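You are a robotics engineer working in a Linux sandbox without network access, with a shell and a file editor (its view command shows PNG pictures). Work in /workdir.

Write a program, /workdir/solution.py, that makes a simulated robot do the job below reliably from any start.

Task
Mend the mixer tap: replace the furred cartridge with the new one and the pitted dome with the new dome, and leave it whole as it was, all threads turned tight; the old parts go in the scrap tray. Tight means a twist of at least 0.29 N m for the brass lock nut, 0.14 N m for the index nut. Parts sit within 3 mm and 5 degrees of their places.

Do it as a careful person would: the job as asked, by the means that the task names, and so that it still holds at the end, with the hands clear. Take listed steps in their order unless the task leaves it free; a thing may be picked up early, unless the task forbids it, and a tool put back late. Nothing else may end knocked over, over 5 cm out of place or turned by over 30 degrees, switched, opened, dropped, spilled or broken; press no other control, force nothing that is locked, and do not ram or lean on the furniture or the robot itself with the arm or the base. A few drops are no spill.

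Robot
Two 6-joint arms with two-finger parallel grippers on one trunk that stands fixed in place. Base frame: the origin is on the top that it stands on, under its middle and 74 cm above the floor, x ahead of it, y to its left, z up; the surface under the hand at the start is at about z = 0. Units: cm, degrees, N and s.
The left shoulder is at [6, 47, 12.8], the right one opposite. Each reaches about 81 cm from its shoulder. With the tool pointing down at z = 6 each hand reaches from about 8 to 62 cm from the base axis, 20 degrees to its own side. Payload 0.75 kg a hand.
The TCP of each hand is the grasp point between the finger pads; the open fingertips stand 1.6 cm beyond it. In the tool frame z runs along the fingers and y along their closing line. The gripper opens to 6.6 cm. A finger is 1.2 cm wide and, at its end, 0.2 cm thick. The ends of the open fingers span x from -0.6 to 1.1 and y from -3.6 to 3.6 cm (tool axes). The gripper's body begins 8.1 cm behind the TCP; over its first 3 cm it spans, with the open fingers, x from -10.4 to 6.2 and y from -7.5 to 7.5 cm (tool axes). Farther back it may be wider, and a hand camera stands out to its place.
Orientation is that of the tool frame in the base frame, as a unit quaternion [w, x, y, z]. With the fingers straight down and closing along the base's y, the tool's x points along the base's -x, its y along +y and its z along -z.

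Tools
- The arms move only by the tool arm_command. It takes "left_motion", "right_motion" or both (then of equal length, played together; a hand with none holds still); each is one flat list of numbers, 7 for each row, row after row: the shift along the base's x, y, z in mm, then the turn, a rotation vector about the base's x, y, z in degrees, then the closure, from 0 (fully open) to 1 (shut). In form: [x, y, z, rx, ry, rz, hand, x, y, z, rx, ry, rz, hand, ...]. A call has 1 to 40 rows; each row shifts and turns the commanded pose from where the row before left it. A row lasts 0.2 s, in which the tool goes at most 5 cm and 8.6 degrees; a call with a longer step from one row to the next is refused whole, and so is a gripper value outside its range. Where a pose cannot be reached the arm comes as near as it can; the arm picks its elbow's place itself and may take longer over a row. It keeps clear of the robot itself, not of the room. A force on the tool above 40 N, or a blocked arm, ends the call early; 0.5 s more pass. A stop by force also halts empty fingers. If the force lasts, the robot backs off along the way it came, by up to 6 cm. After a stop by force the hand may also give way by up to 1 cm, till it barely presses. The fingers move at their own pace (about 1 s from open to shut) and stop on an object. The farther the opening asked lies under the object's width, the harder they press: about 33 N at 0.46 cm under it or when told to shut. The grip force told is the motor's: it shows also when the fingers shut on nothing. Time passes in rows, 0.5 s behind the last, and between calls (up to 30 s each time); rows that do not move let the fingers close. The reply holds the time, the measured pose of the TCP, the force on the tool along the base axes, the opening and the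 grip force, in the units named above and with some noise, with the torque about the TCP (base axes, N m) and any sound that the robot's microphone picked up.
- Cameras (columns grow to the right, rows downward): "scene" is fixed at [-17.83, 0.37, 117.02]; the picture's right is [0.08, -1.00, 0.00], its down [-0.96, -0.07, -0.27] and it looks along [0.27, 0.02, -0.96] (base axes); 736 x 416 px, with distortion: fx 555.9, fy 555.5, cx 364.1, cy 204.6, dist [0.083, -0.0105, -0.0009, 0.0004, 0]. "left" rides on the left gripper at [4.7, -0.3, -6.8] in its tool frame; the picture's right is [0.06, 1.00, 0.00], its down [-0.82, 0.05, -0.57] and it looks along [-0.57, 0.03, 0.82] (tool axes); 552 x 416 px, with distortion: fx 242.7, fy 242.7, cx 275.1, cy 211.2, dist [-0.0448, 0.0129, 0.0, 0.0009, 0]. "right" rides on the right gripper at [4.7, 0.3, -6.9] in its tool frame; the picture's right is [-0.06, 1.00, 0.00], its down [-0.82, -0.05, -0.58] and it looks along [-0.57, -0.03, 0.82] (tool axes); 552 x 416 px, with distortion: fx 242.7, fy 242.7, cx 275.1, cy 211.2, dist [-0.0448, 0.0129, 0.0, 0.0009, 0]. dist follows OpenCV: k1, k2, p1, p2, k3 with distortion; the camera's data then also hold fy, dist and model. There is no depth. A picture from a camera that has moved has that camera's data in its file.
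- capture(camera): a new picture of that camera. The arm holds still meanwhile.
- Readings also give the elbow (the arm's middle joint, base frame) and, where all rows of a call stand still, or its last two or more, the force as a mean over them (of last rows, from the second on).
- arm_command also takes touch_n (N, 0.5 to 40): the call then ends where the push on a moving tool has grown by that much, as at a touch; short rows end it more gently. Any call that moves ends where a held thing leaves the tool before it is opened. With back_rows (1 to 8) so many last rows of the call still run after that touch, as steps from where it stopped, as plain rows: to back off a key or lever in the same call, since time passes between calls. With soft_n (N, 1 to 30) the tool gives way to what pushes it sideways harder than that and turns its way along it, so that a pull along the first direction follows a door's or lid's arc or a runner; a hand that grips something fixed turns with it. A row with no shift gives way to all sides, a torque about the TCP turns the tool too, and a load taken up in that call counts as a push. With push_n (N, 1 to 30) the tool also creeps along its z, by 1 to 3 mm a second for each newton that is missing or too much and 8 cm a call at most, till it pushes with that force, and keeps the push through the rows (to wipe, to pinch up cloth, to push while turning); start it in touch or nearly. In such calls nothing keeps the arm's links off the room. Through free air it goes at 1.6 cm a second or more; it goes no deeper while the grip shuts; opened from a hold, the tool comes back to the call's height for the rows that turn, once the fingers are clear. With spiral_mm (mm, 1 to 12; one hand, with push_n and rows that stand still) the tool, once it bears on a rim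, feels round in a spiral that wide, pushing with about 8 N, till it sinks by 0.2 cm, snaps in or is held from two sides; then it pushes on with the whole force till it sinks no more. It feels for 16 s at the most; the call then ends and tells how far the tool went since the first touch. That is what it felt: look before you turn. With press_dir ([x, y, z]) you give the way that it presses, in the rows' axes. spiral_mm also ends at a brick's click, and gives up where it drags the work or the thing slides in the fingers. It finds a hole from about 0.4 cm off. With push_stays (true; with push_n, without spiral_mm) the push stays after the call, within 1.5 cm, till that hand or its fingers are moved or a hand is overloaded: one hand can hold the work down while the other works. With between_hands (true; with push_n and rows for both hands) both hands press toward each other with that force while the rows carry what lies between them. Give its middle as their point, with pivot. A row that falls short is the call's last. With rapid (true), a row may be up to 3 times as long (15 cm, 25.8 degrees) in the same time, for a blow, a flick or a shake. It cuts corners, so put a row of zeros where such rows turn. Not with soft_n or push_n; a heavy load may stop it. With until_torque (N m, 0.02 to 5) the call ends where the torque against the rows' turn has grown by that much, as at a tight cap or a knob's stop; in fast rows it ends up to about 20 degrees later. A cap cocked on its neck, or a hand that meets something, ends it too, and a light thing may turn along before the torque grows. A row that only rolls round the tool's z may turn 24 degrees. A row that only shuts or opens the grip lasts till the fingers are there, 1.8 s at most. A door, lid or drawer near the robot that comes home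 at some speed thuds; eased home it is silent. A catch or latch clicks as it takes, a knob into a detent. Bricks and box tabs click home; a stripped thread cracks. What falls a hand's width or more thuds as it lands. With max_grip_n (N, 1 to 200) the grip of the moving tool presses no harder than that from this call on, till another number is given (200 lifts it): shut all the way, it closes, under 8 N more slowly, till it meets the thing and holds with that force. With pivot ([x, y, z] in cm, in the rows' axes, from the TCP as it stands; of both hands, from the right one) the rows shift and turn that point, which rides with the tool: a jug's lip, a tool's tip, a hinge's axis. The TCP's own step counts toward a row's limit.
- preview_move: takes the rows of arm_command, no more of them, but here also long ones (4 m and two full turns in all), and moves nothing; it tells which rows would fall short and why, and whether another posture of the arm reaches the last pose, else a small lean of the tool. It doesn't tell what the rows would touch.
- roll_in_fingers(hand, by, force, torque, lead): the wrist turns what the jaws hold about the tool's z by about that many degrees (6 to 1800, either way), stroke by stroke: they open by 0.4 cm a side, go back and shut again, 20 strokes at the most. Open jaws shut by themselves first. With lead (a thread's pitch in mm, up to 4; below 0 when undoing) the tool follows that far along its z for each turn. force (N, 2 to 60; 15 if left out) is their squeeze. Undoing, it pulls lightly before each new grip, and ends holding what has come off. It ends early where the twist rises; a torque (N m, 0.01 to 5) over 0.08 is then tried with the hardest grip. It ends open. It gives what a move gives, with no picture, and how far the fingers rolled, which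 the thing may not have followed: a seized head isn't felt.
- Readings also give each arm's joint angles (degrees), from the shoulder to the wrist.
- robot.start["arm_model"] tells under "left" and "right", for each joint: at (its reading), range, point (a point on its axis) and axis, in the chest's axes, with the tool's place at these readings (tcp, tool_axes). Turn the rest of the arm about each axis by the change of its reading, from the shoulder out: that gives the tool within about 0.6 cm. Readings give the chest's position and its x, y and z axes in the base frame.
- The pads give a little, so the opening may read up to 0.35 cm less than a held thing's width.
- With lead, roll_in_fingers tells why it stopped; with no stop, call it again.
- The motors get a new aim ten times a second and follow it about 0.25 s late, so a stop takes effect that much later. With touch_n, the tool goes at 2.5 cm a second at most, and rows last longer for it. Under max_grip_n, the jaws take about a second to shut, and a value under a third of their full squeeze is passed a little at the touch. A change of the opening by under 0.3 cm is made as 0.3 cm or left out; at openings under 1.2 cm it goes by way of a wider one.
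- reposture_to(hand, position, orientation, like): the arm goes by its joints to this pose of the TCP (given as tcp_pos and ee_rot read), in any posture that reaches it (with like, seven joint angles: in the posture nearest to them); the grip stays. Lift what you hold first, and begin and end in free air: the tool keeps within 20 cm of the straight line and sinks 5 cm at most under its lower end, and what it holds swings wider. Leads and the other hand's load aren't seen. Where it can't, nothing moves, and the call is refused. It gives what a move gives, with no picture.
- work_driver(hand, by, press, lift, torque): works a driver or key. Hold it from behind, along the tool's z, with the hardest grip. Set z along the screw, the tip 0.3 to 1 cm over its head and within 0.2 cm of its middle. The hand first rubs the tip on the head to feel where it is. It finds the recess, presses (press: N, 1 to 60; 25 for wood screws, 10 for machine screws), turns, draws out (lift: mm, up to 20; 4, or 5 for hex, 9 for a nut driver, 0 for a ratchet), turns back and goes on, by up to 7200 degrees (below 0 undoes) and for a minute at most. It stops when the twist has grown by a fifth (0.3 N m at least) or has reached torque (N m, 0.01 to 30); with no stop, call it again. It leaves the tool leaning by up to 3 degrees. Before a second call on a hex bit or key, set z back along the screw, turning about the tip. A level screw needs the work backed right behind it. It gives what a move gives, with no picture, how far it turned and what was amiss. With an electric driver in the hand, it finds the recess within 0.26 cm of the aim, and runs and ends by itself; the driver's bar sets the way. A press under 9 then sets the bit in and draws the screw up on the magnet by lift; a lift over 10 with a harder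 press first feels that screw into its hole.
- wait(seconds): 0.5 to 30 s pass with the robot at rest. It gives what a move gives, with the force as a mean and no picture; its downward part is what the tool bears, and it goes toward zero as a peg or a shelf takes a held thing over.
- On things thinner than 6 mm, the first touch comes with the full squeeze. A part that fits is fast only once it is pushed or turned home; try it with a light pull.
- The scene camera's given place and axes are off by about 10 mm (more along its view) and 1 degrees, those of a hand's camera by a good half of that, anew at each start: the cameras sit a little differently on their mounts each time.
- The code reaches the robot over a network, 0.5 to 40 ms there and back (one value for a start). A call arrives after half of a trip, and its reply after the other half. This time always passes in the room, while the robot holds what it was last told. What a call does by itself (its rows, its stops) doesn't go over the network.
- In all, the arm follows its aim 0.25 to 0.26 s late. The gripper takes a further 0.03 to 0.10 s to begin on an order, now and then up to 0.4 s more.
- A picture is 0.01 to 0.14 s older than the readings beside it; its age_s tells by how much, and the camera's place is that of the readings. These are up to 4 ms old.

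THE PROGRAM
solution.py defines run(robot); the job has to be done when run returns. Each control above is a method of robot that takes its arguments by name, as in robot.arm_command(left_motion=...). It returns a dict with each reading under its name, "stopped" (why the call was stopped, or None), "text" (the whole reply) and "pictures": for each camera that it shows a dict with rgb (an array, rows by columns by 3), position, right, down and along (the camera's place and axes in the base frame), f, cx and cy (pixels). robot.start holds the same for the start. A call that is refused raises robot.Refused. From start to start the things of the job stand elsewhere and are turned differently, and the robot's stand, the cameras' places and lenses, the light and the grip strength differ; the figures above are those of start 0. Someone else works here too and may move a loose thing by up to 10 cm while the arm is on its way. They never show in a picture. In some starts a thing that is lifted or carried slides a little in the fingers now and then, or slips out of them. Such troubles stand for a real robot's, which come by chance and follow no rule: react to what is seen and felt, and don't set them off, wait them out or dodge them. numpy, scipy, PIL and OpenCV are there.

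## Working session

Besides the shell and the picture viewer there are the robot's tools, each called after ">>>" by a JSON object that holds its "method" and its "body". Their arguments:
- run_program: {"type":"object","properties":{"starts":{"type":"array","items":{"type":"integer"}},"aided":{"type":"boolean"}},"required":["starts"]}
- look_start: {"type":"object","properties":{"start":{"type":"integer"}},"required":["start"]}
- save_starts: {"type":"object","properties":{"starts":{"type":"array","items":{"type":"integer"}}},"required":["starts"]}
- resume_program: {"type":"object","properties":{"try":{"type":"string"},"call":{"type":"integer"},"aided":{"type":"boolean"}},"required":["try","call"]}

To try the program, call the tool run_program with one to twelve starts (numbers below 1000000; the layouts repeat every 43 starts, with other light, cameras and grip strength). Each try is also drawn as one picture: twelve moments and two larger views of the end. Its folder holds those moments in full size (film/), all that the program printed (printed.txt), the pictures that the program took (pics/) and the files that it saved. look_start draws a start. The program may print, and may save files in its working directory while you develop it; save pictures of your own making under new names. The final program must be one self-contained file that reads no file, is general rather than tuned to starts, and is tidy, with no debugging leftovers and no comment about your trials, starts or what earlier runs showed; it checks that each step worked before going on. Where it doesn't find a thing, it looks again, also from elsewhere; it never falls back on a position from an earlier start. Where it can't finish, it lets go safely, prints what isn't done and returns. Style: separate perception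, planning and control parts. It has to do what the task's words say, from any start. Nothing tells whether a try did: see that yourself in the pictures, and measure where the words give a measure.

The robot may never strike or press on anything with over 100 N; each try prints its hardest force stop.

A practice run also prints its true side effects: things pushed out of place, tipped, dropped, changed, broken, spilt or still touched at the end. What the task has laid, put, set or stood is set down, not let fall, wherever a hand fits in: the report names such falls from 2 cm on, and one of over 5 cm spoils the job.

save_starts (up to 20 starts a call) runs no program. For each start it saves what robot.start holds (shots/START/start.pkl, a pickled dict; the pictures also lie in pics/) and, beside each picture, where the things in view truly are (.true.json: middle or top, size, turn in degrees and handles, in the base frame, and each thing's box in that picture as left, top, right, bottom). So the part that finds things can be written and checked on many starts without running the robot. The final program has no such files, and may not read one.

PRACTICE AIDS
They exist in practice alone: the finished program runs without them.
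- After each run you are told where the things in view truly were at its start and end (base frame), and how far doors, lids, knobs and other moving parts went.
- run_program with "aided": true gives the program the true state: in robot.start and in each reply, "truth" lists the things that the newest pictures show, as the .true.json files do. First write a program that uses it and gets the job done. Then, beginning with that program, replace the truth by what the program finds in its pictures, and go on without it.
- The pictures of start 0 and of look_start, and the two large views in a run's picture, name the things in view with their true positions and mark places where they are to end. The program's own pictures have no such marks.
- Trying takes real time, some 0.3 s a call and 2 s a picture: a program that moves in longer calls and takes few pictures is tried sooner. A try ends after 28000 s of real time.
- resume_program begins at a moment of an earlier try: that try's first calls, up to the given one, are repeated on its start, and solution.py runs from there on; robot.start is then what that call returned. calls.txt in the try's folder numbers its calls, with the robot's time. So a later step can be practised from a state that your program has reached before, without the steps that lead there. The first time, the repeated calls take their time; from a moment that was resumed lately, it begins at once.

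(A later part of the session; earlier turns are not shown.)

```bash
cd /workdir/dev && cat p2_plan.py p3_arm.py
```

```text
# ======================================================================================
# Planning
# ======================================================================================

Grasp = namedtuple("Grasp", "pose room cost")

Thread = namedtuple("Thread", "pitch turns tight")
THREADS = {LOCK_NUT: Thread(0.15, 3.0, 0.29), INDEX_NUT: Thread(0.08, 4.5, 0.14)}

# How a part goes onto the tap: the height at which its foot would catch if it were off centre,
# the height below which it may be let go, and the push that it may take to get there.
Fitting = namedtuple("Fitting", "entry deep force")
FITTINGS = {NEW_CARTRIDGE: Fitting(13.9, 13.65, 22.0), LOCK_NUT: Fitting(15.9, 13.85, 4.0),
            NEW_DOME: Fitting(16.3, 13.3, 5.0), LEVER: Fitting(20.6, 17.7, 10.0), INDEX_NUT: Fitting(20.6, 20.4, 2.0)}

# Where the fingertips press on a push fit: the height of a face above its foot, and their opening.
Push = namedtuple("Push", "face opening")
PUSHES = {NEW_CARTRIDGE: Push(5.2, 2.75), LEVER: Push(2.4, 1.8)}


def column(centre, radius, top, bottom=0.0):
    """Points on the wall of an upright cylinder."""
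    ring = np.array([level(a) for a in np.arange(0, 360, min(60.0, 40.0 / radius))]) * radius
    return np.vstack([ring + at_height(centre, z) for z in np.arange(top, bottom, -1.0)])


def slab(pose, xs, ys, top):
    """Points that fill the upper part of a block."""
    sides = [np.linspace(low, high, int(high - low) + 2) for low, high in (xs, ys)]
    return pose.to_world(list(itertools.product(*sides, np.arange(top, max(0, top - 4), -1.5))))


def surface(shape, pose):
    bars = [np.linspace(first, last, 10) for first, last in shape.bars]
    walls = [column((0, 0), r, z, z - 0.1) for r, z, _ in shape.walls[::3]]
    return pose.to_world(np.vstack([ring[::3] for ring, _, _ in shape.rings] + walls + bars))


class Bench:
    """What is known of the work place: the tap, the parts, and where the top is bare."""

    TALL, LOW = 29.0, 3.0
    MOST_PROUD = 3.5

    def __init__(self):
        self.tap, self.tray, self.lever_heading = None, None, None
        self.mounted = [OLD_CARTRIDGE, LOCK_NUT, OLD_DOME, LEVER, INDEX_NUT]
        self.proud = 0.0  # how far the topmost part stands above its seat
        self.loose = {}
        self.cells = np.stack(np.meshgrid(np.arange(-14.0, 80), np.arange(-72.0, 48), [0.0], indexing="ij"), -1)[:, :, 0]
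        self.seen, self.bare, self.white = (np.zeros(self.cells.shape[:2], bool) for _ in range(3))
        self.taken_spots = []

    def note(self, view):
        near = np.linalg.norm(self.cells - view.camera.p, axis=2) < 3.2 * view.camera.p[2]
        self.seen |= near & (view.sees(self.cells) > 0.9)
        self.bare |= near & (view.shows("wood", self.cells) > 0.6)
        self.white |= near & (view.shows("white", self.cells) > 0.5)

    def seat(self, part, axis=None):
        return standing(at_height(self.tap.p if axis is None else axis, part.seat), self.lever_heading)

    def put_on(self, part, foot):
        self.mounted.append(part)
        self.proud = float(np.clip(foot - part.seat, 0.0, self.MOST_PROUD))

    def take_off(self, part):
        self.mounted.remove(part)
        self.proud = 0.0

    @property
    def top(self):
        tops = [part.seat + part.shape.height + (1.0 if part is LEVER else 0.0) for part in self.mounted]
        return max([TAP_BODY.height] + tops) + self.proud

    def fixtures(self):
        spout = self.tap @ standing((0, 0, 0), SPOUT_HEADING)
        pole = [column(MAST_PLACE - [0.36 * (z - 8), 0, 0], 2.3, z, z - 1) for z in range(11, 50)]
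        return np.vstack([
            slab(self.tap, BOARD_HALF[0] * np.array([-1, 1]), BOARD_HALF[1] * np.array([-1, 1]), BOARD_HEIGHT),
            slab(self.tap, (4.5, 12), (-4.5, 4.5), 1.5), slab(spout, (0, 12.3), (-1.7, 1.7), 11.0), surface(TAP_BODY, self.tap),
            column(MAST_PLACE, 5.1, 4.2), column(MAST_PLACE, 4.4, 6.5, 4), column(MAST_PLACE, 3.3, 10.5, 6), *pole])

    def things(self, without=None):
        points = [self.fixtures()]
        points += [surface(part.shape, self.seat(part)) for part in self.mounted if part is not without]
        points += [surface(part.shape, pose) for part, pose in self.loose.items() if part is not without]
        if self.tray is not None:
            side = np.linspace(-TRAY_HALF, TRAY_HALF, 18)
            points += [(self.tray @ standing((0, 0, 0), yaw)).to_world([(TRAY_HALF, y, TRAY_RIM) for y in side])
                       for yaw in (0, 90, 180, 270)]
        return np.vstack(points)

    def clutter(self):
        """Points on whatever else covers the top: large white things count as tall, the rest as low."""
        known = cKDTree(self.things()[:, :2]).query(self.cells[..., :2])[0] < 2.2
        if self.tray is not None:
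            known |= np.abs(self.tray.to_local(self.cells)).max(2) < TRAY_HALF
        covered = (self.seen & ~self.bare & ~known).astype(np.uint8)
        white = cv2.morphologyEx(covered * self.white, cv2.MORPH_CLOSE, np.ones((5, 5), np.uint8))
        tall = cv2.morphologyEx(white, cv2.MORPH_OPEN, np.ones((7, 7), np.uint8))
        rim = (tall > 0) & (cv2.erode(tall, None, borderValue=1) == 0)
        low = cv2.morphologyEx(covered, cv2.MORPH_OPEN, np.ones((2, 2), np.uint8))
        return np.vstack([self.cells[low > 0] + UP * self.LOW, self.cells[::2, ::2][tall[::2, ::2] > 0] + UP * self.TALL,
                          *[self.cells[rim] + UP * z for z in np.arange(self.TALL, 2, -2.0)]])

    def obstacles(self, without=None):
        return np.vstack([self.things(without), self.clutter()]) if self.tap else np.zeros((0, 3))

    def in_tray(self, point, margin=0.0):
        return self.tray is not None and np.abs(self.tray.to_local(point)[:2]).max() < TRAY_HALF - margin

    def parking_spot(self, part, shoulder):
        """A roomy bare spot within easy reach, as the pose that the part is to have there."""
        points = np.vstack([self.obstacles(part), self.cells[~self.bare], *self.taken_spots])
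        heights = np.minimum(points[:, 2], 12.0)
        trees = [(cKDTree(points[heights >= z][:, :2]), 0.3 * z) for z in (0, 4, 10)]
        spots = self.cells[self.bare]
        reach = np.linalg.norm((spots - shoulder)[:, :2], axis=1)
        spots = spots[(reach > 25) & (reach < 45) & (spots[:, 0] > shoulder[0])]
        if self.tray is not None:
            spots = spots[np.abs(self.tray.to_local(spots)).max(1) > TRAY_HALF]
        options = []
        for turned in (0, 40, -40, 80, -80) if len(part.shape.bars) else (0,):
            yaws = np.arctan2(*(spots - shoulder).T[1::-1]) + np.radians(turned)
            ends = spots + np.c_[np.cos(yaws), np.sin(yaws), 0 * yaws] * (6.0 if len(part.shape.bars) else 0.0)
            room = np.min([tree.query(places[:, :2])[0] - extra for tree, extra in trees for places in (spots, ends)], 0)
            merit = np.minimum(room, 9.0) - 0.06 * np.linalg.norm(spots - self.tap.p, axis=1) - 0.005 * abs(turned)
            options += [(merit[k], room[k], spots[k], np.degrees(yaws[k])) for k in np.argsort(merit)[-1:]]
        _, room, spot, yaw = max(options, key=lambda option: option[0], default=(0, 0, None, 0))
        return standing(spot, yaw) if room > part.shape.radius + 1.5 else None

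    def tray_spot(self, part):
        """The corner of the tray that is farthest from what lies in it."""
        inset = TRAY_HALF - part.shape.radius - 1.3
        corners = self.tray.to_world([(x, y, TRAY_FLOOR) for x in (inset, -inset) for y in (inset, -inset)])
        others = [pose.p for other, pose in self.loose.items() if other is not part and self.in_tray(pose.p)]
        return max(corners, key=lambda corner: np.linalg.norm(corner - (others or [self.tap.p]), axis=1).min())


def clearance(model, q, opening, obstacles):
    """The least distance from the hand and the arm at these joint readings to the obstacles."""
    tool, joints, _ = model.chain.links(q + model.offsets)
    half = opening / 2
    boxes = np.array([[-0.6, 1.1, half, half + 0.6, 0.6, 1.6], [-1.1, 1.4, half, half + 1.3, -1.0, 0.6],
                      [-1.9, 2.0, half, half + 2.3, -3.2, -1.0], [-2.9, 2.9, half, half + 2.7, -7.8, -3.2],
                      [-2.5, 2.5, 0, 7.6, -11.0, -7.7], [3.0, 6.3, 0, 1.4, -10.5, -7.0],
                      [-11.5, -3.0, 0, 2.7, -14.5, -9.3], [-3.6, 3.6, 0, 3.6, -24.0, -8.5]])
    local = tool.to_local(obstacles)
    local = local[np.abs(local + [0, 0, 10]).max(1) < 18]
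    local[:, 1] = np.abs(local[:, 1])
    outside = np.maximum(boxes[:, None, 0::2] - local, local - boxes[:, None, 1::2])
    room = (np.linalg.norm(np.maximum(outside, 0), axis=2) + np.minimum(outside.max(2), 0)).min(initial=10.0)
    high = obstacles[obstacles[:, 2] > 8]
    for first, last in ((joints[1], joints[2]), (joints[2], joints[4])):
        share = np.clip((high - first) @ (last - first) / np.sum((last - first) ** 2), 0, 1)
        room = min(room, np.linalg.norm(high - first - share[:, None] * (last - first), axis=1).min(initial=14.0) - 4.0)
    return room


def choose_grasp(model, obstacles, point, opening, yaws, pitches, lift_to):
    """The roomiest, plainest pose of the hand at `point` from which it can rise to the height `lift_to`."""
    outward = heading(point - model.chain.shoulder)
    options = sorted((0.025 * abs(pitch) + 0.002 * abs(wrap(yaw - outward)), yaw, pitch) for yaw in yaws for pitch in pitches)
    best = None
    for fuss, yaw, pitch in options:
        if best and best.cost < fuss - 2.5:
            break
        pose = hand_pose(point, yaw, pitch)
        q = model.joints_for(pose)
        if q is None or abs(q[5]) > 165 or model.joints_for(hand_pose(at_height(point, lift_to), yaw, pitch)) is None:
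            continue
        room = clearance(model, q, opening, obstacles)
        cost = fuss - min(room, 2.5) + 2 * max(0.0, 1.2 - room)
        if best is None or cost < best.cost:
            best = Grasp(pose, room, cost)
    return best


def leaning_grasp(model, part, place):
    """A grasp whose fingers close across the way the part leans, and the pose that they give the part."""
    axis = place.R[:, 2]
    contact = place.to_world(UP * (part.grip - 1.0))
    way = heading(place.R[:, 0] if part is LEVER else axis)
    for share, yaw in itertools.product((1.0, 0.5, 0.0), (way, way + 180)):
        lean = np.degrees(np.arctan2(-axis @ level(yaw), axis[2]))
        grasp = hand_pose(contact, yaw, share * lean) @ Pose(-UP, np.eye(3))
        if all(model.joints_for(grasp.shifted(UP * rise)) is not None for rise in (0.0, 3.0)):
            squared = turn(-level(yaw + 90) * lean) @ turn(UP * heading(place.R[:, 0]))
            return grasp, Pose(contact - squared[:, 2] * (part.grip - 1.0), squared)
    raise Trouble(f"the fingers can't get at the {part.name}")


def viewpoint(model, obstacles, target, yaw, height, aside):
    """A free pose at this height or above whose camera sees `target` over the fingers, `aside` cm off the middle."""
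    sides = sorted({aside, -aside}, key=lambda side: np.linalg.norm(target + level(yaw + 90) * side - model.chain.shoulder))
    for extra, pitch, side in itertools.product((0, 5, 10), range(0, 46, 5), sides):
        pose = hand_pose(at_height(target, height + extra), yaw, pitch)
        camera = (pose @ model.mount()).p
        ahead = (camera[2] - target[2]) * np.tan(np.radians(pitch + 13)) - (pose.p - camera) @ level(yaw)
        pose = pose.shifted(level(yaw + 90) * side - level(yaw) * ahead)
        q = model.joints_for(pose)
        if q is not None and np.linalg.norm((pose.p - model.chain.shoulder)[:2]) > 14 \
                and clearance(model, q, MAX_OPENING, obstacles) > 2:
            return pose
    return None


def survey_poses(model):
    """High poses whose pictures cover the top around the arm: first the far part, then the near one."""
    shoulder = at_height(model.chain.shoulder, 0)
    inward = -np.sign(shoulder[1])
    stations = [(30, 30, 35), (30, 60, 35), (30, 90, 35), (30, 95, 0), (30, 60, 0), (18, 70, 0), (18, 25, 0),
                (30, 25, 0), (30, -10, 0)]
    return [hand_pose(shoulder + level(inward * swing) * reach + UP * 35, inward * swing, pitch)
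            for reach, swing, pitch in stations]


def rest_pose(model):
    return hand_pose(at_height(model.chain.shoulder, 36) + level(0) * 24, 0)


def route(model, q, goal, height, opening, obstacles):
    """The two poses above the start and the goal between which the hand crosses, as low as is safe."""
    start, best = model.tool(q), (-np.inf, None)
    for extra in (0, 4, 8, 12):
        z = max(height + extra, min(start.p[2], 36.0), goal.p[2])
        vias = [model.reaching(Pose(at_height(pose.p, z), pose.R)) for pose in (start, goal)]
        path = model.line(model.joints_for(vias[0]), vias[1], 2.5) if all(vias) else None
        if path is not None:
            room = min(clearance(model, joints, opening, obstacles) for joints in path) if len(obstacles) else 10.0
            if room > best[0] + 0.3:
                best = (room, vias)
            if room > 1.2:
                break
    return best[1]


# ======================================================================================
# Control
# ======================================================================================


class Arm:
    """Moves one arm in the calibrated frame.

    A joint follows its aim only outside a window of friction and sag. The arm keeps track of
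    the aim, learns the edges of each window, and aims past the goal by the edge it moves on.
    """

    WINDOWS = [[-0.3, -1.7, -1.1, -0.12, -0.25, -0.4], [0.25, -0.5, 0.1, 0.12, 0.1, 0.35]]
    GIVE = np.array([0.18, 0.18, 0.17, 2.0, 2.0, 2.0])  # degrees for each N m
    ROWS_PER_CALL = 40

    def __init__(self, robot, side, model):
        self.robot, self.side, self.model, self.chain = robot, side, model, model.chain
        self.edges = np.array(self.WINDOWS)
        self.held, self.heard = None, []
        self._read(robot.start)
        self.closure = float(np.clip(1 - self.width / MAX_OPENING, 0, 1))
        self.aim, self.anchored = self.q + self.edges.mean(0), False

    # --- readings ---

    def _read(self, reply):
        self.heard += [sound for line in reply["text"].splitlines() if line.startswith("heard:")
                       for sound in line[6:].replace(",", " ").split()]
        self.q = self.chain.joints_in(reply)
        self.width = reply[self.side + "_grip_width"]
        self.force = np.array(reply[self.side + "_wrist_force"])
        self.torque = np.array(reply[self.side + "_wrist_torque"])

    @property
    def pose(self):
        return self.model.tool(self.q)

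    @property
    def twist(self):
        """The torque that the hand exerts about its own axis, joint friction included."""
        return float(-self.torque @ self.chain.forward(self.q).R[:, 2])

    def steady_twist(self):
        readings = [self.twist]
        for _ in range(2):
            self.rest(1)
            readings.append(self.twist)
        return float(np.mean(readings))

    def _call(self, name, **arguments):
        """Returns False where the robot ended the call early and dropped its aim."""
        try:
            reply = getattr(self.robot, name)(**arguments)
        except self.robot.Refused as refusal:
            self.aim, self.anchored = self.q + self.edges.mean(0), False
            raise Trouble(f"the robot refused a move ({refusal})") from None
        self._read(reply)
        complete = not reply["stopped"] and "commanded pose is now" not in reply["text"]
        if not complete:
            self.aim, self.anchored = self.q.copy(), False
        if self.held is not None and self.width < self.held - 0.45:
            self.held = None
            raise Trouble("the part left the fingers")
        return complete

    def _send(self, rows, **options):
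        for first in range(0, len(rows), self.ROWS_PER_CALL):
            motion = [float(v) for row in rows[first:first + self.ROWS_PER_CALL] for v in (*row, self.closure)]
            if not self._call("arm_command", **{self.side + "_motion": motion}, **options):
                return False
        return True

    def _follow(self, aims, **options):
        """Lead the aim through these joint angles, one row each where the row limits allow."""
        rows, q, pose = [], self.aim, self.chain.forward(self.aim)
        for aim in aims:
            end = self.chain.forward(aim)
            parts = int(max(np.linalg.norm(end.p - pose.p) / 4.5, np.linalg.norm(rotvec_of(end.R @ pose.R.T)) / 8.2)) + 1
            for k in range(1, parts + 1):
                step = self.chain.forward(q + (aim - q) * k / parts)
                rows.append(np.r_[(step.p - pose.p) * 10, rotvec_of(step.R @ pose.R.T)])
                pose = step
            q = aim
        self.aim = np.array(q)
        return self._send(rows, **options)

    def anchor(self):
        """In free air: give the robot an absolute aim, so that it is known exactly again."""
        self.edges = np.array(self.WINDOWS)
        self.edges[:, 1] += 0.03 * (45 - np.linalg.norm((self.pose.p - self.chain.shoulder)[:2]))
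        aim = self.q + self.edges.mean(0)
        aim[2] = max(aim[2], Chain.STRAIGHT_ELBOW)
        pose = self.chain.forward(aim)
        x, y, z, w = Rotation.from_matrix(pose.R).as_quat()
        self.aim, self.anchored = aim, True
        self._call("reposture_to", hand=self.side, position=[float(v) for v in pose.p],
                   orientation=[float(v) for v in (w, x, y, z)], like=[float(v) for v in np.insert(aim * self.chain.signs, 2, 0.0)])

    # --- moves ---

    def travel(self, path, learn=True, **options):
        """Run through these joint readings, each joint aimed on the edge that it moves on."""
        lag, last, aims = self.aim - self.q, self.q, []
        ways = np.zeros(6)
        for q in path:
            moving = np.abs(q - last) > 0.04
            if not aims:
                moving &= np.abs(path[min(2, len(path) - 1)] - last) > 0.07
            ways = np.where(moving, np.sign(q - last), ways)
            lag = np.where(moving, np.where(ways > 0, self.edges[1], self.edges[0]), lag)
            if not aims:
                aims.append(last + lag)
            last = np.where(moving, q, last)
            aims.append(last + lag)
        before = self.q
        complete = self._follow(aims, **options)
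        if complete and learn:
            self._learn(ways, self.q - before)
        return complete

    def _learn(self, ways, moved):
        lag = self.aim - self.q
        for joint in np.flatnonzero(ways):
            side = int(ways[joint] > 0)
            change = np.clip(lag[joint] - self.edges[side, joint], -0.8, 0.8)
            if abs(moved[joint]) > 0.1 or change * ways[joint] > 0:
                self.edges[side, joint] += 0.7 * change
            if abs(moved[joint]) > 4 and joint in (1, 2):
                self.edges[1 - side, joint] += 0.5 * change

    def glide(self, goal, step=3.0, **options):
        """Move the tool to `goal` along a straight line, `step` cm to a row."""
        path = self.model.line(self.q, goal, step)
        if path is None:
            raise Trouble("a pose is out of reach")
        return self.travel(path, **options)

    def error(self, goal, point=(0, 0, 0)):
        return goal.to_world(point) - self.pose.to_world(point)

    def settle(self, goal, point=(0, 0, 0), within=0.04, tries=8):
        """Bring a point of the tool to where it is at `goal`; the last bit with the wrist alone."""
        for _ in range(tries):
            error = self.error(goal, point)
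            lean = np.linalg.norm(rotvec_of(goal.R @ self.pose.R.T)[:2])
            if np.linalg.norm(error[:2]) > max(0.3, within) or abs(error[2]) > 0.25 or lean > 1.2:
                self.glide(goal, step=1.0)
            elif np.linalg.norm(error[:2]) > within:
                self.nudge(error, point)
            else:
                return True
        return np.linalg.norm(self.error(goal, point)[:2]) < 2 * within

    def nudge(self, shift, point=(0, 0, 0)):
        """Shift a point of the tool sideways by a little, with the two light wrist joints."""
        pose, points, axes = self.chain.links(self.q + self.model.offsets)
        jacobian = np.cross(axes[3:5], pose.to_world(point) - points[3:5])[:, :2].T
        q = self.q.copy()
        q[3:5] += np.clip(np.degrees(np.linalg.lstsq(jacobian, shift[:2], rcond=None)[0]), -1.5, 1.5)
        return self.travel([q])

    def lean(self, goal, force):
        """Aim at `goal` while the tool also presses down with about `force` (below 0: pulls up)."""
        q = self.chain.inverse(goal, self.q + self.model.offsets)
        if q is None:
            raise Trouble("a pose is out of reach")
        pose, points, axes = self.chain.links(q)
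        torques = np.cross(axes, (pose.p - points) / 100) @ (-UP * force)
        q -= self.model.offsets
        way = np.clip((q - self.q) / 0.1 + torques / 2, -1, 1)
        lag = self.edges.mean(0) + way * (self.edges[1] - self.edges[0]) / 2
        self.anchored = False
        return self._follow([(self.aim + q + lag + self.GIVE * torques) / 2, q + lag + self.GIVE * torques])

    def slide(self, goal, limit, step=0.3, until=None):
        """Go straight down or up to `goal` with at most `limit` N, or `until` that sound; returns the shortfall."""
        way = np.sign(goal.p[2] - self.pose.p[2])
        force = 0.0
        for _ in range(80):
            z, before = self.pose.p[2], self.q
            left = (goal.p[2] - z) * way
            if left < 0.05 or until in self.heard:
                break
            ahead = min(step, left)
            self.lean(Pose(at_height(goal.p, z + way * ahead), goal.R), -way * force)
            gone = (self.pose.p[2] - z) * way
            if gone < 0.15 * ahead + 0.01 and (-way * self.force[2] - 3.0 > limit or force > 1.6 * limit):
                break
            if force == 0 and gone > 0.8 * ahead:
                self._learn(np.sign(self.q - before) * (np.abs(self.q - before) > 0.15), self.q - before)
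            elif gone > ahead + 0.3:
                force = 0.0
            else:
                force = max(0.0, force + np.clip(3.0 * (1 - gone / ahead), -8.0, 0.25 * limit + 0.5))
        return (goal.p[2] - self.pose.p[2]) * way

    def relax(self):
        """Stop pressing or pulling."""
        self._follow([(self.aim + self.q + self.edges.mean(0)) / 2, self.q + self.edges.mean(0)])

    def press(self, shift, step=0.25):
        """Move the aim itself, which sets the force on whatever the tool bears against."""
        pose, rows = self.chain.forward(self.aim), int(np.linalg.norm(shift) / step) + 1
        aims = [self.aim]
        for k in range(1, rows + 1):
            aims.append(self.chain.inverse(pose.shifted(np.asarray(shift) * k / rows), aims[-1]))
            if aims[-1] is None:
                raise Trouble("a pose is out of reach")
        self.anchored = False
        return self._follow(aims[1:])

    def roll(self, angle, step=23.5):
        """Turn about the tool's own axis; positive is clockwise as the hand sees it."""
        rows = int(np.ceil(abs(angle) / step))
        axis = self.chain.forward(self.aim).R[:, 2]
        self.aim = self.aim + np.r_[np.zeros(5), angle]
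        return self._send([np.r_[0, 0, 0, axis * angle / rows]] * rows)

    def rest(self, rows=3):
        return self._send([np.zeros(6)] * rows)

    def open(self, width=MAX_OPENING):
        self.held, self.closure = None, float(np.clip(1 - width / MAX_OPENING, 0, 1))
        self.rest(1)

    def close(self, force):
        """Shut the fingers on a thing; returns its width."""
        self.held, self.closure = None, 1.0
        self._send([np.zeros(6)], max_grip_n=force)
        return self.width
```

```bash
cd /workdir/dev && cat p4_hand.py
```

```text
class Hand(Arm):
    """An arm with its camera: it looks, carries parts, and works on the tap."""

    GRIP_FORCE = 30.0
    HOVER = 3.5
    STROKE = 235.0
    SURE = 0.28

    def __init__(self, robot, side, bench):
        super().__init__(robot, side, ArmModel(robot.start, side))
        self.bench, self.calibration = bench, Calibration(self.model)
        self.calibrated = False
        self.part, self.hold = None, None

    # --- looking ---

    def picture(self):
        self.rest(2)
        return self.robot.capture(camera=self.side)["pictures"][self.side]["rgb"]

    def look(self, past_load=True):
        rgb = self.picture()
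        covered = finger_shadows(self.model.lens, self.model.mount(), self.width)
        if self.part and past_load:
            points = self.model.mount().to_local(surface(self.part.shape, self.hold) * [1.1, 1.1, 1])
            covered.append(cv2.convexHull(self.model.lens.project(points).astype(np.float32))[:, 0])
        view = View(rgb, self.model.lens, self.model.camera(self.q), covered, self.q)
        if self.calibrated and past_load and view.camera.p[2] > 20:
            self.bench.note(view)
        return view

    def look_at(self, target, turned=0.0):
        """A picture of `target` from above, the camera `turned` from outward; None if out of reach."""
        pose = viewpoint(self.model, self.bench.obstacles(), target, heading(target - self.chain.shoulder) + turned,
                         max(self.carry_height, 24.0), 14.0 if self.part else 0.0)
        if pose is None:
            return None
        self.go(pose)
        return self.look()

    def measure(self, part, near, reach):
        """The pose of a part that stands on the level of `near`, in a new picture; or None."""
        sightings = find(self.look(), part.shape, near, reach, count=3)
        return sightings[0].pose if sightings and sightings[0].score > self.SURE else None

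    def see_on_tap(self, part):
        """The pose of the tap's topmost part, or None. Unless it shows near its seat, it is seen from three sides."""
        seat, rise, views = self.bench.seat(part, self.tap), Bench.MOST_PROUD + 0.5, []
        for turned in (None, 70, -70):
            if turned is not None:
                self.go(self.over_tap(max(self.pose.p[2], self.bench.top + 2.6), self.outward + turned))
            views.append(self.look())
            sighting = find_on_tap(views[-1], part.shape, seat, rise)
            if sighting.score > self.SURE and sighting.pose.p[2] < part.seat + 0.8:
                return sighting.pose
        sighting = find_leaning(views, part.shape, seat, rise)
        return sighting.pose if sighting.score > self.SURE else None

    def inspect(self):
        """Measure how the held part sits in the fingers."""
        frame = standing(self.pose.p, yaw_of(self.pose))
        view = self.look(past_load=False)
        view.camera = frame.inverse() @ view.camera
        sighting = find_held(view, self.part.shape, frame.inverse() @ self.pose @ self.hold)
        if sighting.score < self.SURE:
            raise Trouble(f"the {self.part.name} doesn't sit right in the fingers")
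        self.hold = self.pose.inverse() @ frame @ sighting.pose

    # --- calibrating ---

    def wake(self):
        """Open the hand at a safe height and find out how its camera sits."""
        self.anchor()
        self.open()
        for pose in survey_poses(self.model)[-2:] + [rest_pose(self.model)]:
            self.glide(pose)
            if self.calibration.fit_fingers(self.picture(), self.width) > 0.6:
                return
        raise Trouble("the fingers don't show in the hand's camera")

    def _views_of_tap(self, stations):
        views = []
        for back, z, turned, pitch in stations:
            point = at_height(self.tap, z) - level(self.outward) * back
            pose = self.model.reaching(hand_pose(point, self.outward + turned, pitch))
            if pose is not None:
                self.go(pose)
                views.append(self.look())
        return views

    def calibrate(self, guess, spread, shape, height):
        """Calibrate the arm on the tap, whose topmost part has this shape; returns the pictures, or None."""
        fit = self.calibration
        fit.marks, self.model.errors[:6] = [], 0.0
        fit.expect_tap(guess, spread, 10.0)
        views = self._views_of_tap([(14, 30, 0, 20), (9, 29, 0, 5), (5, 29, 45, 0), (5, 29, -45, 0)])
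        fit.fit_tap(views, shape, height, reach=6.0, screws=0)
        if len(fit.marks) < 2:
            return None
        if LEVER in self.bench.mounted and self.bench.tap is None:
            lever = spin(views, LEVER.shape, standing(at_height(self.tap, LEVER.seat)))
            fit.expect_tap(standing(self.tap, heading(lever.R[:, 0]) - SPOUT_HEADING), spread, 10.0)
        fit.fit_tap(views, shape, height, reach=2.0, screws=14)
        fit.fit_tap(views, shape, height, reach=1.5, screws=6)
        views += self._views_of_tap([(1, 25, -110, 0), (0, 25, -55, 0), (0, 25, 0, 0), (0, 25, 55, 0), (1, 25, 110, 0),
                                     (12, 24.5, 0, 25)])
        for reach, screws in ((1.5, 9), (0.8, 3)):
            fit.fit_tap(views, shape, height, reach, screws)
        self.calibrated = fit.quality() >= 14
        return views if self.calibrated else None

    @property
    def tap(self):
        """The foot of the tap's axis, as this hand has measured it."""
        return self.calibration.tap_pose().p

    @property
    def outward(self):
        """The heading from the shoulder to the tap."""
        return heading(self.tap - self.chain.shoulder)

    # --- moving about ---

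    @property
    def foot(self):
        """The held part's foot."""
        return self.pose.to_world(self.hold.p)

    @property
    def carry_height(self):
        return self.bench.top + 1.6 + (np.linalg.norm(self.hold.p) if self.part else 1.6)

    def go(self, goal):
        """Rise, cross and come down to `goal`."""
        vias = route(self.model, self.q, goal, self.carry_height, self.width, self.bench.obstacles())
        if vias is None:
            raise Trouble("a pose is out of reach")
        for pose, step in ((vias[0], 2.0), (vias[1], 3.0), (goal, 1.5)):
            if self.astray(pose) and not self.glide(pose, step):
                raise Trouble("the arm was stopped on its way")
            if not self.anchored:
                self.anchor()

    def astray(self, pose):
        return np.linalg.norm(self.error(pose)) > 0.4 or np.linalg.norm(rotvec_of(pose.R @ self.pose.R.T)) > 2

    def retreat(self):
        if not self.anchored and self.pose.p[2] > self.carry_height:
            self.anchor()
        self.go(rest_pose(self.model))

    def placing(self, foot, turned):
        """The pose at which the held part stands upright at `foot`, with this heading."""
        return standing(foot, turned) @ self.hold.inverse()

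    def upright_pitch(self):
        """The pitch of the hand at which the held part stands upright."""
        axis = self.hold.R[:, 2]
        return float(np.degrees(np.arctan2(-axis[0], -axis[2])))

    # --- picking up and setting down ---

    @staticmethod
    def opening_for(part):
        return min(MAX_OPENING, part.width + 1.7)

    def grip(self, part, place, grasp):
        """Come down on the part that stands at `place`, aiming by the camera, and shut the fingers."""
        self.open(self.opening_for(part))
        self.go(grasp.shifted(UP * self.hover_over(grasp)))
        floor = place.p[2]
        for _ in range(3):
            seen = self.measure(part, Pose(at_height(place.p, floor), place.R), 3.0)
            if seen is None or np.linalg.norm((seen.p - place.p)[:2]) > 1.8:
                raise Trouble(f"the {part.name} is not where it was")
            shift, place = seen.p - place.p, seen
            grasp = grasp.shifted(shift)
            self.settle(grasp.shifted(UP * self.hover_over(grasp)), within=0.08)
            if np.linalg.norm(shift[:2]) < 0.25:
                break
        self._come_down_and_shut(part, place, grasp)

    def grip_on_tap(self, part, yaw):
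        """Grip the tap's topmost part, with this yaw unless it leans; returns its pose, or None if it isn't there."""
        self.open(self.opening_for(part))
        self.go(self.over_tap(max(part.seat + part.grip + 3.0, self.bench.top + 2.0), yaw))
        place = self.see_on_tap(part)
        if place is None:
            return None
        if leans(place):
            grasp, place = leaning_grasp(self.model, part, place)
        else:
            rise = place.p[2] - part.seat
            grasp = self.on_axis(part.seat + part.grip + (rise if rise > 0.25 else 0.0), yaw)
            place = standing(grasp.p - UP * part.grip, heading(place.R[:, 0]))
        hover = grasp.shifted(UP * self.hover_over(grasp))
        if np.linalg.norm(rotvec_of(hover.R @ self.pose.R.T)) > 10:
            self.go(hover)
        self.settle(hover, within=0.08)
        self._come_down_and_shut(part, place, grasp)
        return place

    def _come_down_and_shut(self, part, place, grasp):
        if self.slide(grasp, 4.0, step=0.7) > 0.5:
            raise Trouble(f"something is in the way of the fingers at the {part.name}")
        self.settle(grasp, within=0.06)
        self.shut_on(part)
        self.hold = self.pose.inverse() @ place

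    def hover_over(self, grasp):
        return next((rise for rise in (self.HOVER, 3.0, 2.5) if self.model.joints_for(grasp.shifted(UP * rise)) is not None), 2.0)

    def shut_on(self, part):
        if abs(self.close(self.GRIP_FORCE) - part.width) > 0.3:
            raise Trouble(f"the fingers don't hold the {part.name}")
        self.held = self.width

    def carry(self, part):
        """The gripped part is free: lift it a little and see how it sits."""
        self.part = part
        self.bench.loose.pop(part, None)
        if part in self.bench.mounted:
            self.bench.take_off(part)
            rise = self.bench.top + 0.8 - self.foot[2]
        else:
            rise = 4.0
        self.glide(self.model.reaching(self.pose.shifted(UP * max(rise, 0.3))) or self.pose, step=0.6)
        self.inspect()

    def release(self, width):
        self.relax()
        self.part = None
        self.open(min(width, MAX_OPENING))

    def set_down(self, spot, turned):
        """Lower the held part onto `spot` until it stands, let go and look at it; returns its pose."""
        part = self.part
        self.go(self.placing(spot + UP * 3.5, turned))
        self.inspect()
        self.settle(self.placing(spot + UP * 1.2, turned), self.hold.p, within=0.12)
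        self.slide(self.placing(spot - UP * 1.0, turned), 3.0, step=0.2)
        if self.foot[2] - spot[2] > 0.8:
            raise Trouble(f"the {part.name} meets something before it stands")
        place = self.bench.loose[part] = standing(at_height(self.foot, spot[2]), turned)
        self.release(part.width + 1.2)
        self.glide(self.pose.shifted(UP * self.HOVER), step=0.8)
        seen = self.measure(part, place, 2.0)
        if seen is None:
            raise Trouble(f"the {part.name} doesn't stand where it was put")
        self.bench.loose[part] = Pose(at_height(seen.p, spot[2]), seen.R)

    # --- working on the tap ---

    def on_axis(self, z, yaw):
        return hand_pose(at_height(self.tap, z), yaw)

    def over_tap(self, z, yaw):
        pose = self.model.reaching(self.on_axis(z, yaw))
        if pose is None:
            raise Trouble("the tap is out of reach")
        return pose

    def stroke_yaw(self, way):
        """The yaw from which a full stroke can be turned: `way` is 1 to tighten and -1 to undo."""
        return self.outward + way * self.STROKE / 2

    def rises(self, travel, force):
        """Pull the gripped part straight up; returns whether it comes along by `travel`."""
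        return self.slide(self.pose.shifted(UP * travel), force, step=0.35) < 0.3

    def _grip_again(self, part, z, way):
        """Let go of the nut, turn back for a new stroke and grip it at the height z."""
        self.release(part.width + 1.1)
        goal = self.on_axis(z, self.stroke_yaw(way))
        self.roll(self.model.joints_for(goal)[5] - self.q[5])
        self.settle(goal, within=0.06)
        self.shut_on(part)

    def unscrew(self, part):
        """Undo the gripped nut under a steady light pull, so that it rises as soon as it is free."""
        thread = THREADS[part]
        for stroke in range(1, int(thread.turns * 360 / self.STROKE) + 7):
            free = self.pose.p[2] + 0.25
            self.lean(self.pose.shifted(UP * 0.35), -4.0)
            for _ in range(5):
                if self.pose.p[2] < free:
                    self.roll(-self.STROKE / 5)
            self.press(UP * 0.3)
            if self.pose.p[2] > free and self.rises(0.9, 7.0):
                return
            risen = min(stroke * self.STROKE / 360, thread.turns) * thread.pitch
            self._grip_again(part, part.seat + part.grip + risen, -1)
        raise Trouble(f"the {part.name} doesn't come off its thread")

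    def lower_onto_tap(self, turned):
        """Lower the held part along the tap's axis until it rests, feeling round where it catches."""
        def over(offset, z):
            return self.placing(at_height(self.tap + offset, z), turned)

        fitting = FITTINGS[self.part]
        force = fitting.force if abs(self.upright_pitch()) < 12 else min(fitting.force, 8.0)
        above = over(0, max(fitting.entry, self.bench.top) + 1.3)
        self.go(self.model.reaching(above) or above)
        self.inspect()
        start = max(fitting.entry, self.bench.top) + 0.5
        offsets = [0, 0] + [level(a) * r for r, step in ((0.15, 90), (0.3, 60)) for a in range(0, 360, step)]
        for offset in offsets:
            for z in sorted({min(start, max(self.foot[2], fitting.entry + 0.5)), fitting.entry + 0.5}, reverse=True):
                if self.model.joints_for(over(offset, z)) is not None:
                    self.settle(over(offset, z), self.hold.p, within=0.04 if z < fitting.entry + 0.6 else 0.15)
            self.slide(over(offset, fitting.entry - 0.8), min(force, 6.0), step=0.2)
            if self.foot[2] < fitting.entry - 0.2:
                self.slide(over(0, self.part.seat - 0.5), force, step=0.3)
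                if self.foot[2] < fitting.deep and np.linalg.norm((self.foot - self.tap)[:2]) < 0.7:
                    return
            self.slide(over(offset, fitting.entry + 0.5), 25.0, step=0.4)
            self.inspect()
        raise Trouble(f"the {self.part.name} doesn't go onto the tap")

    def _tighten(self, thread, running, step):
        """One stroke. Returns how far it turned and, once the nut is tight, the twist beyond the `running` one."""
        turned, firm = 0.0, []
        while turned < self.STROKE - 1:
            angle = min(3.0 if firm else step, self.STROKE - turned)
            self.roll(angle)
            turned += angle
            if self.twist - np.median(running) < 0.65 * thread.tight:
                firm = []
                running.append(self.twist)
                continue
            firm.append(self.steady_twist() - np.median(running))
            slipping = len(firm) >= 6 and np.mean(firm[-3:]) < np.mean(firm[-6:-3]) + 0.005
            if firm[-1] > 1.6 * thread.tight or (slipping and np.mean(firm[-4:]) > 1.15 * thread.tight):
                return turned, max(firm)
        return turned, None

    def screw_on(self, part):
        """Turn the gripped nut, which rests on its thread, until it is tight; returns the twist it took."""
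        thread, total, running = THREADS[part], 0.0, [0.1] * 3
        while total < (thread.turns + 4) * 360:
            self.lean(self.pose, 1.5)
            early = total + self.STROKE < 0.66 * thread.turns * 360
            turned, twist = self._tighten(thread, running, 40.0 if early else 10.0)
            total += turned
            if twist is not None:
                self.roll(-1.0)
                self.release(self.opening_for(part))
                if total < 0.55 * thread.turns * 360:
                    raise Trouble(f"the {part.name} jams on its thread")
                return twist
            self._grip_again(part, part.seat + part.grip + 0.15, 1)
        raise Trouble(f"the {part.name} doesn't get tight")

    def rise_from(self, part):
        """Take the open fingers straight up from the tap's topmost part."""
        self.open(self.opening_for(part))
        above = Pose(at_height(self.pose.p, part.seat + self.bench.proud + part.grip + 3.0), self.pose.R)
        self.glide(self.model.reaching(above) or above, step=0.8)

    def push_home(self, part):
        """Press on a face of the tap's topmost part with both fingertips, till it snaps in or goes no farther."""
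        near = np.linalg.norm((self.pose.p - self.tap)[:2]) < 3 and abs(self.q[5]) < 150
        yaw = yaw_of(self.pose) if near else self.outward
        seated = self.on_axis(part.seat + PUSHES[part].face + 1.6, yaw)
        above = seated.shifted(UP * (self.bench.proud + 1.5))
        self.go(above.shifted(UP * 0.5))
        self.open(PUSHES[part].opening)
        self.settle(above, within=0.06)
        self.slide(seated.shifted(-UP * 0.6), 28.0, step=0.25, until="snap")
        self.relax()
        self.glide(self.pose.shifted(UP * 2.0), step=0.8)
        self.bench.proud = 0.0
```

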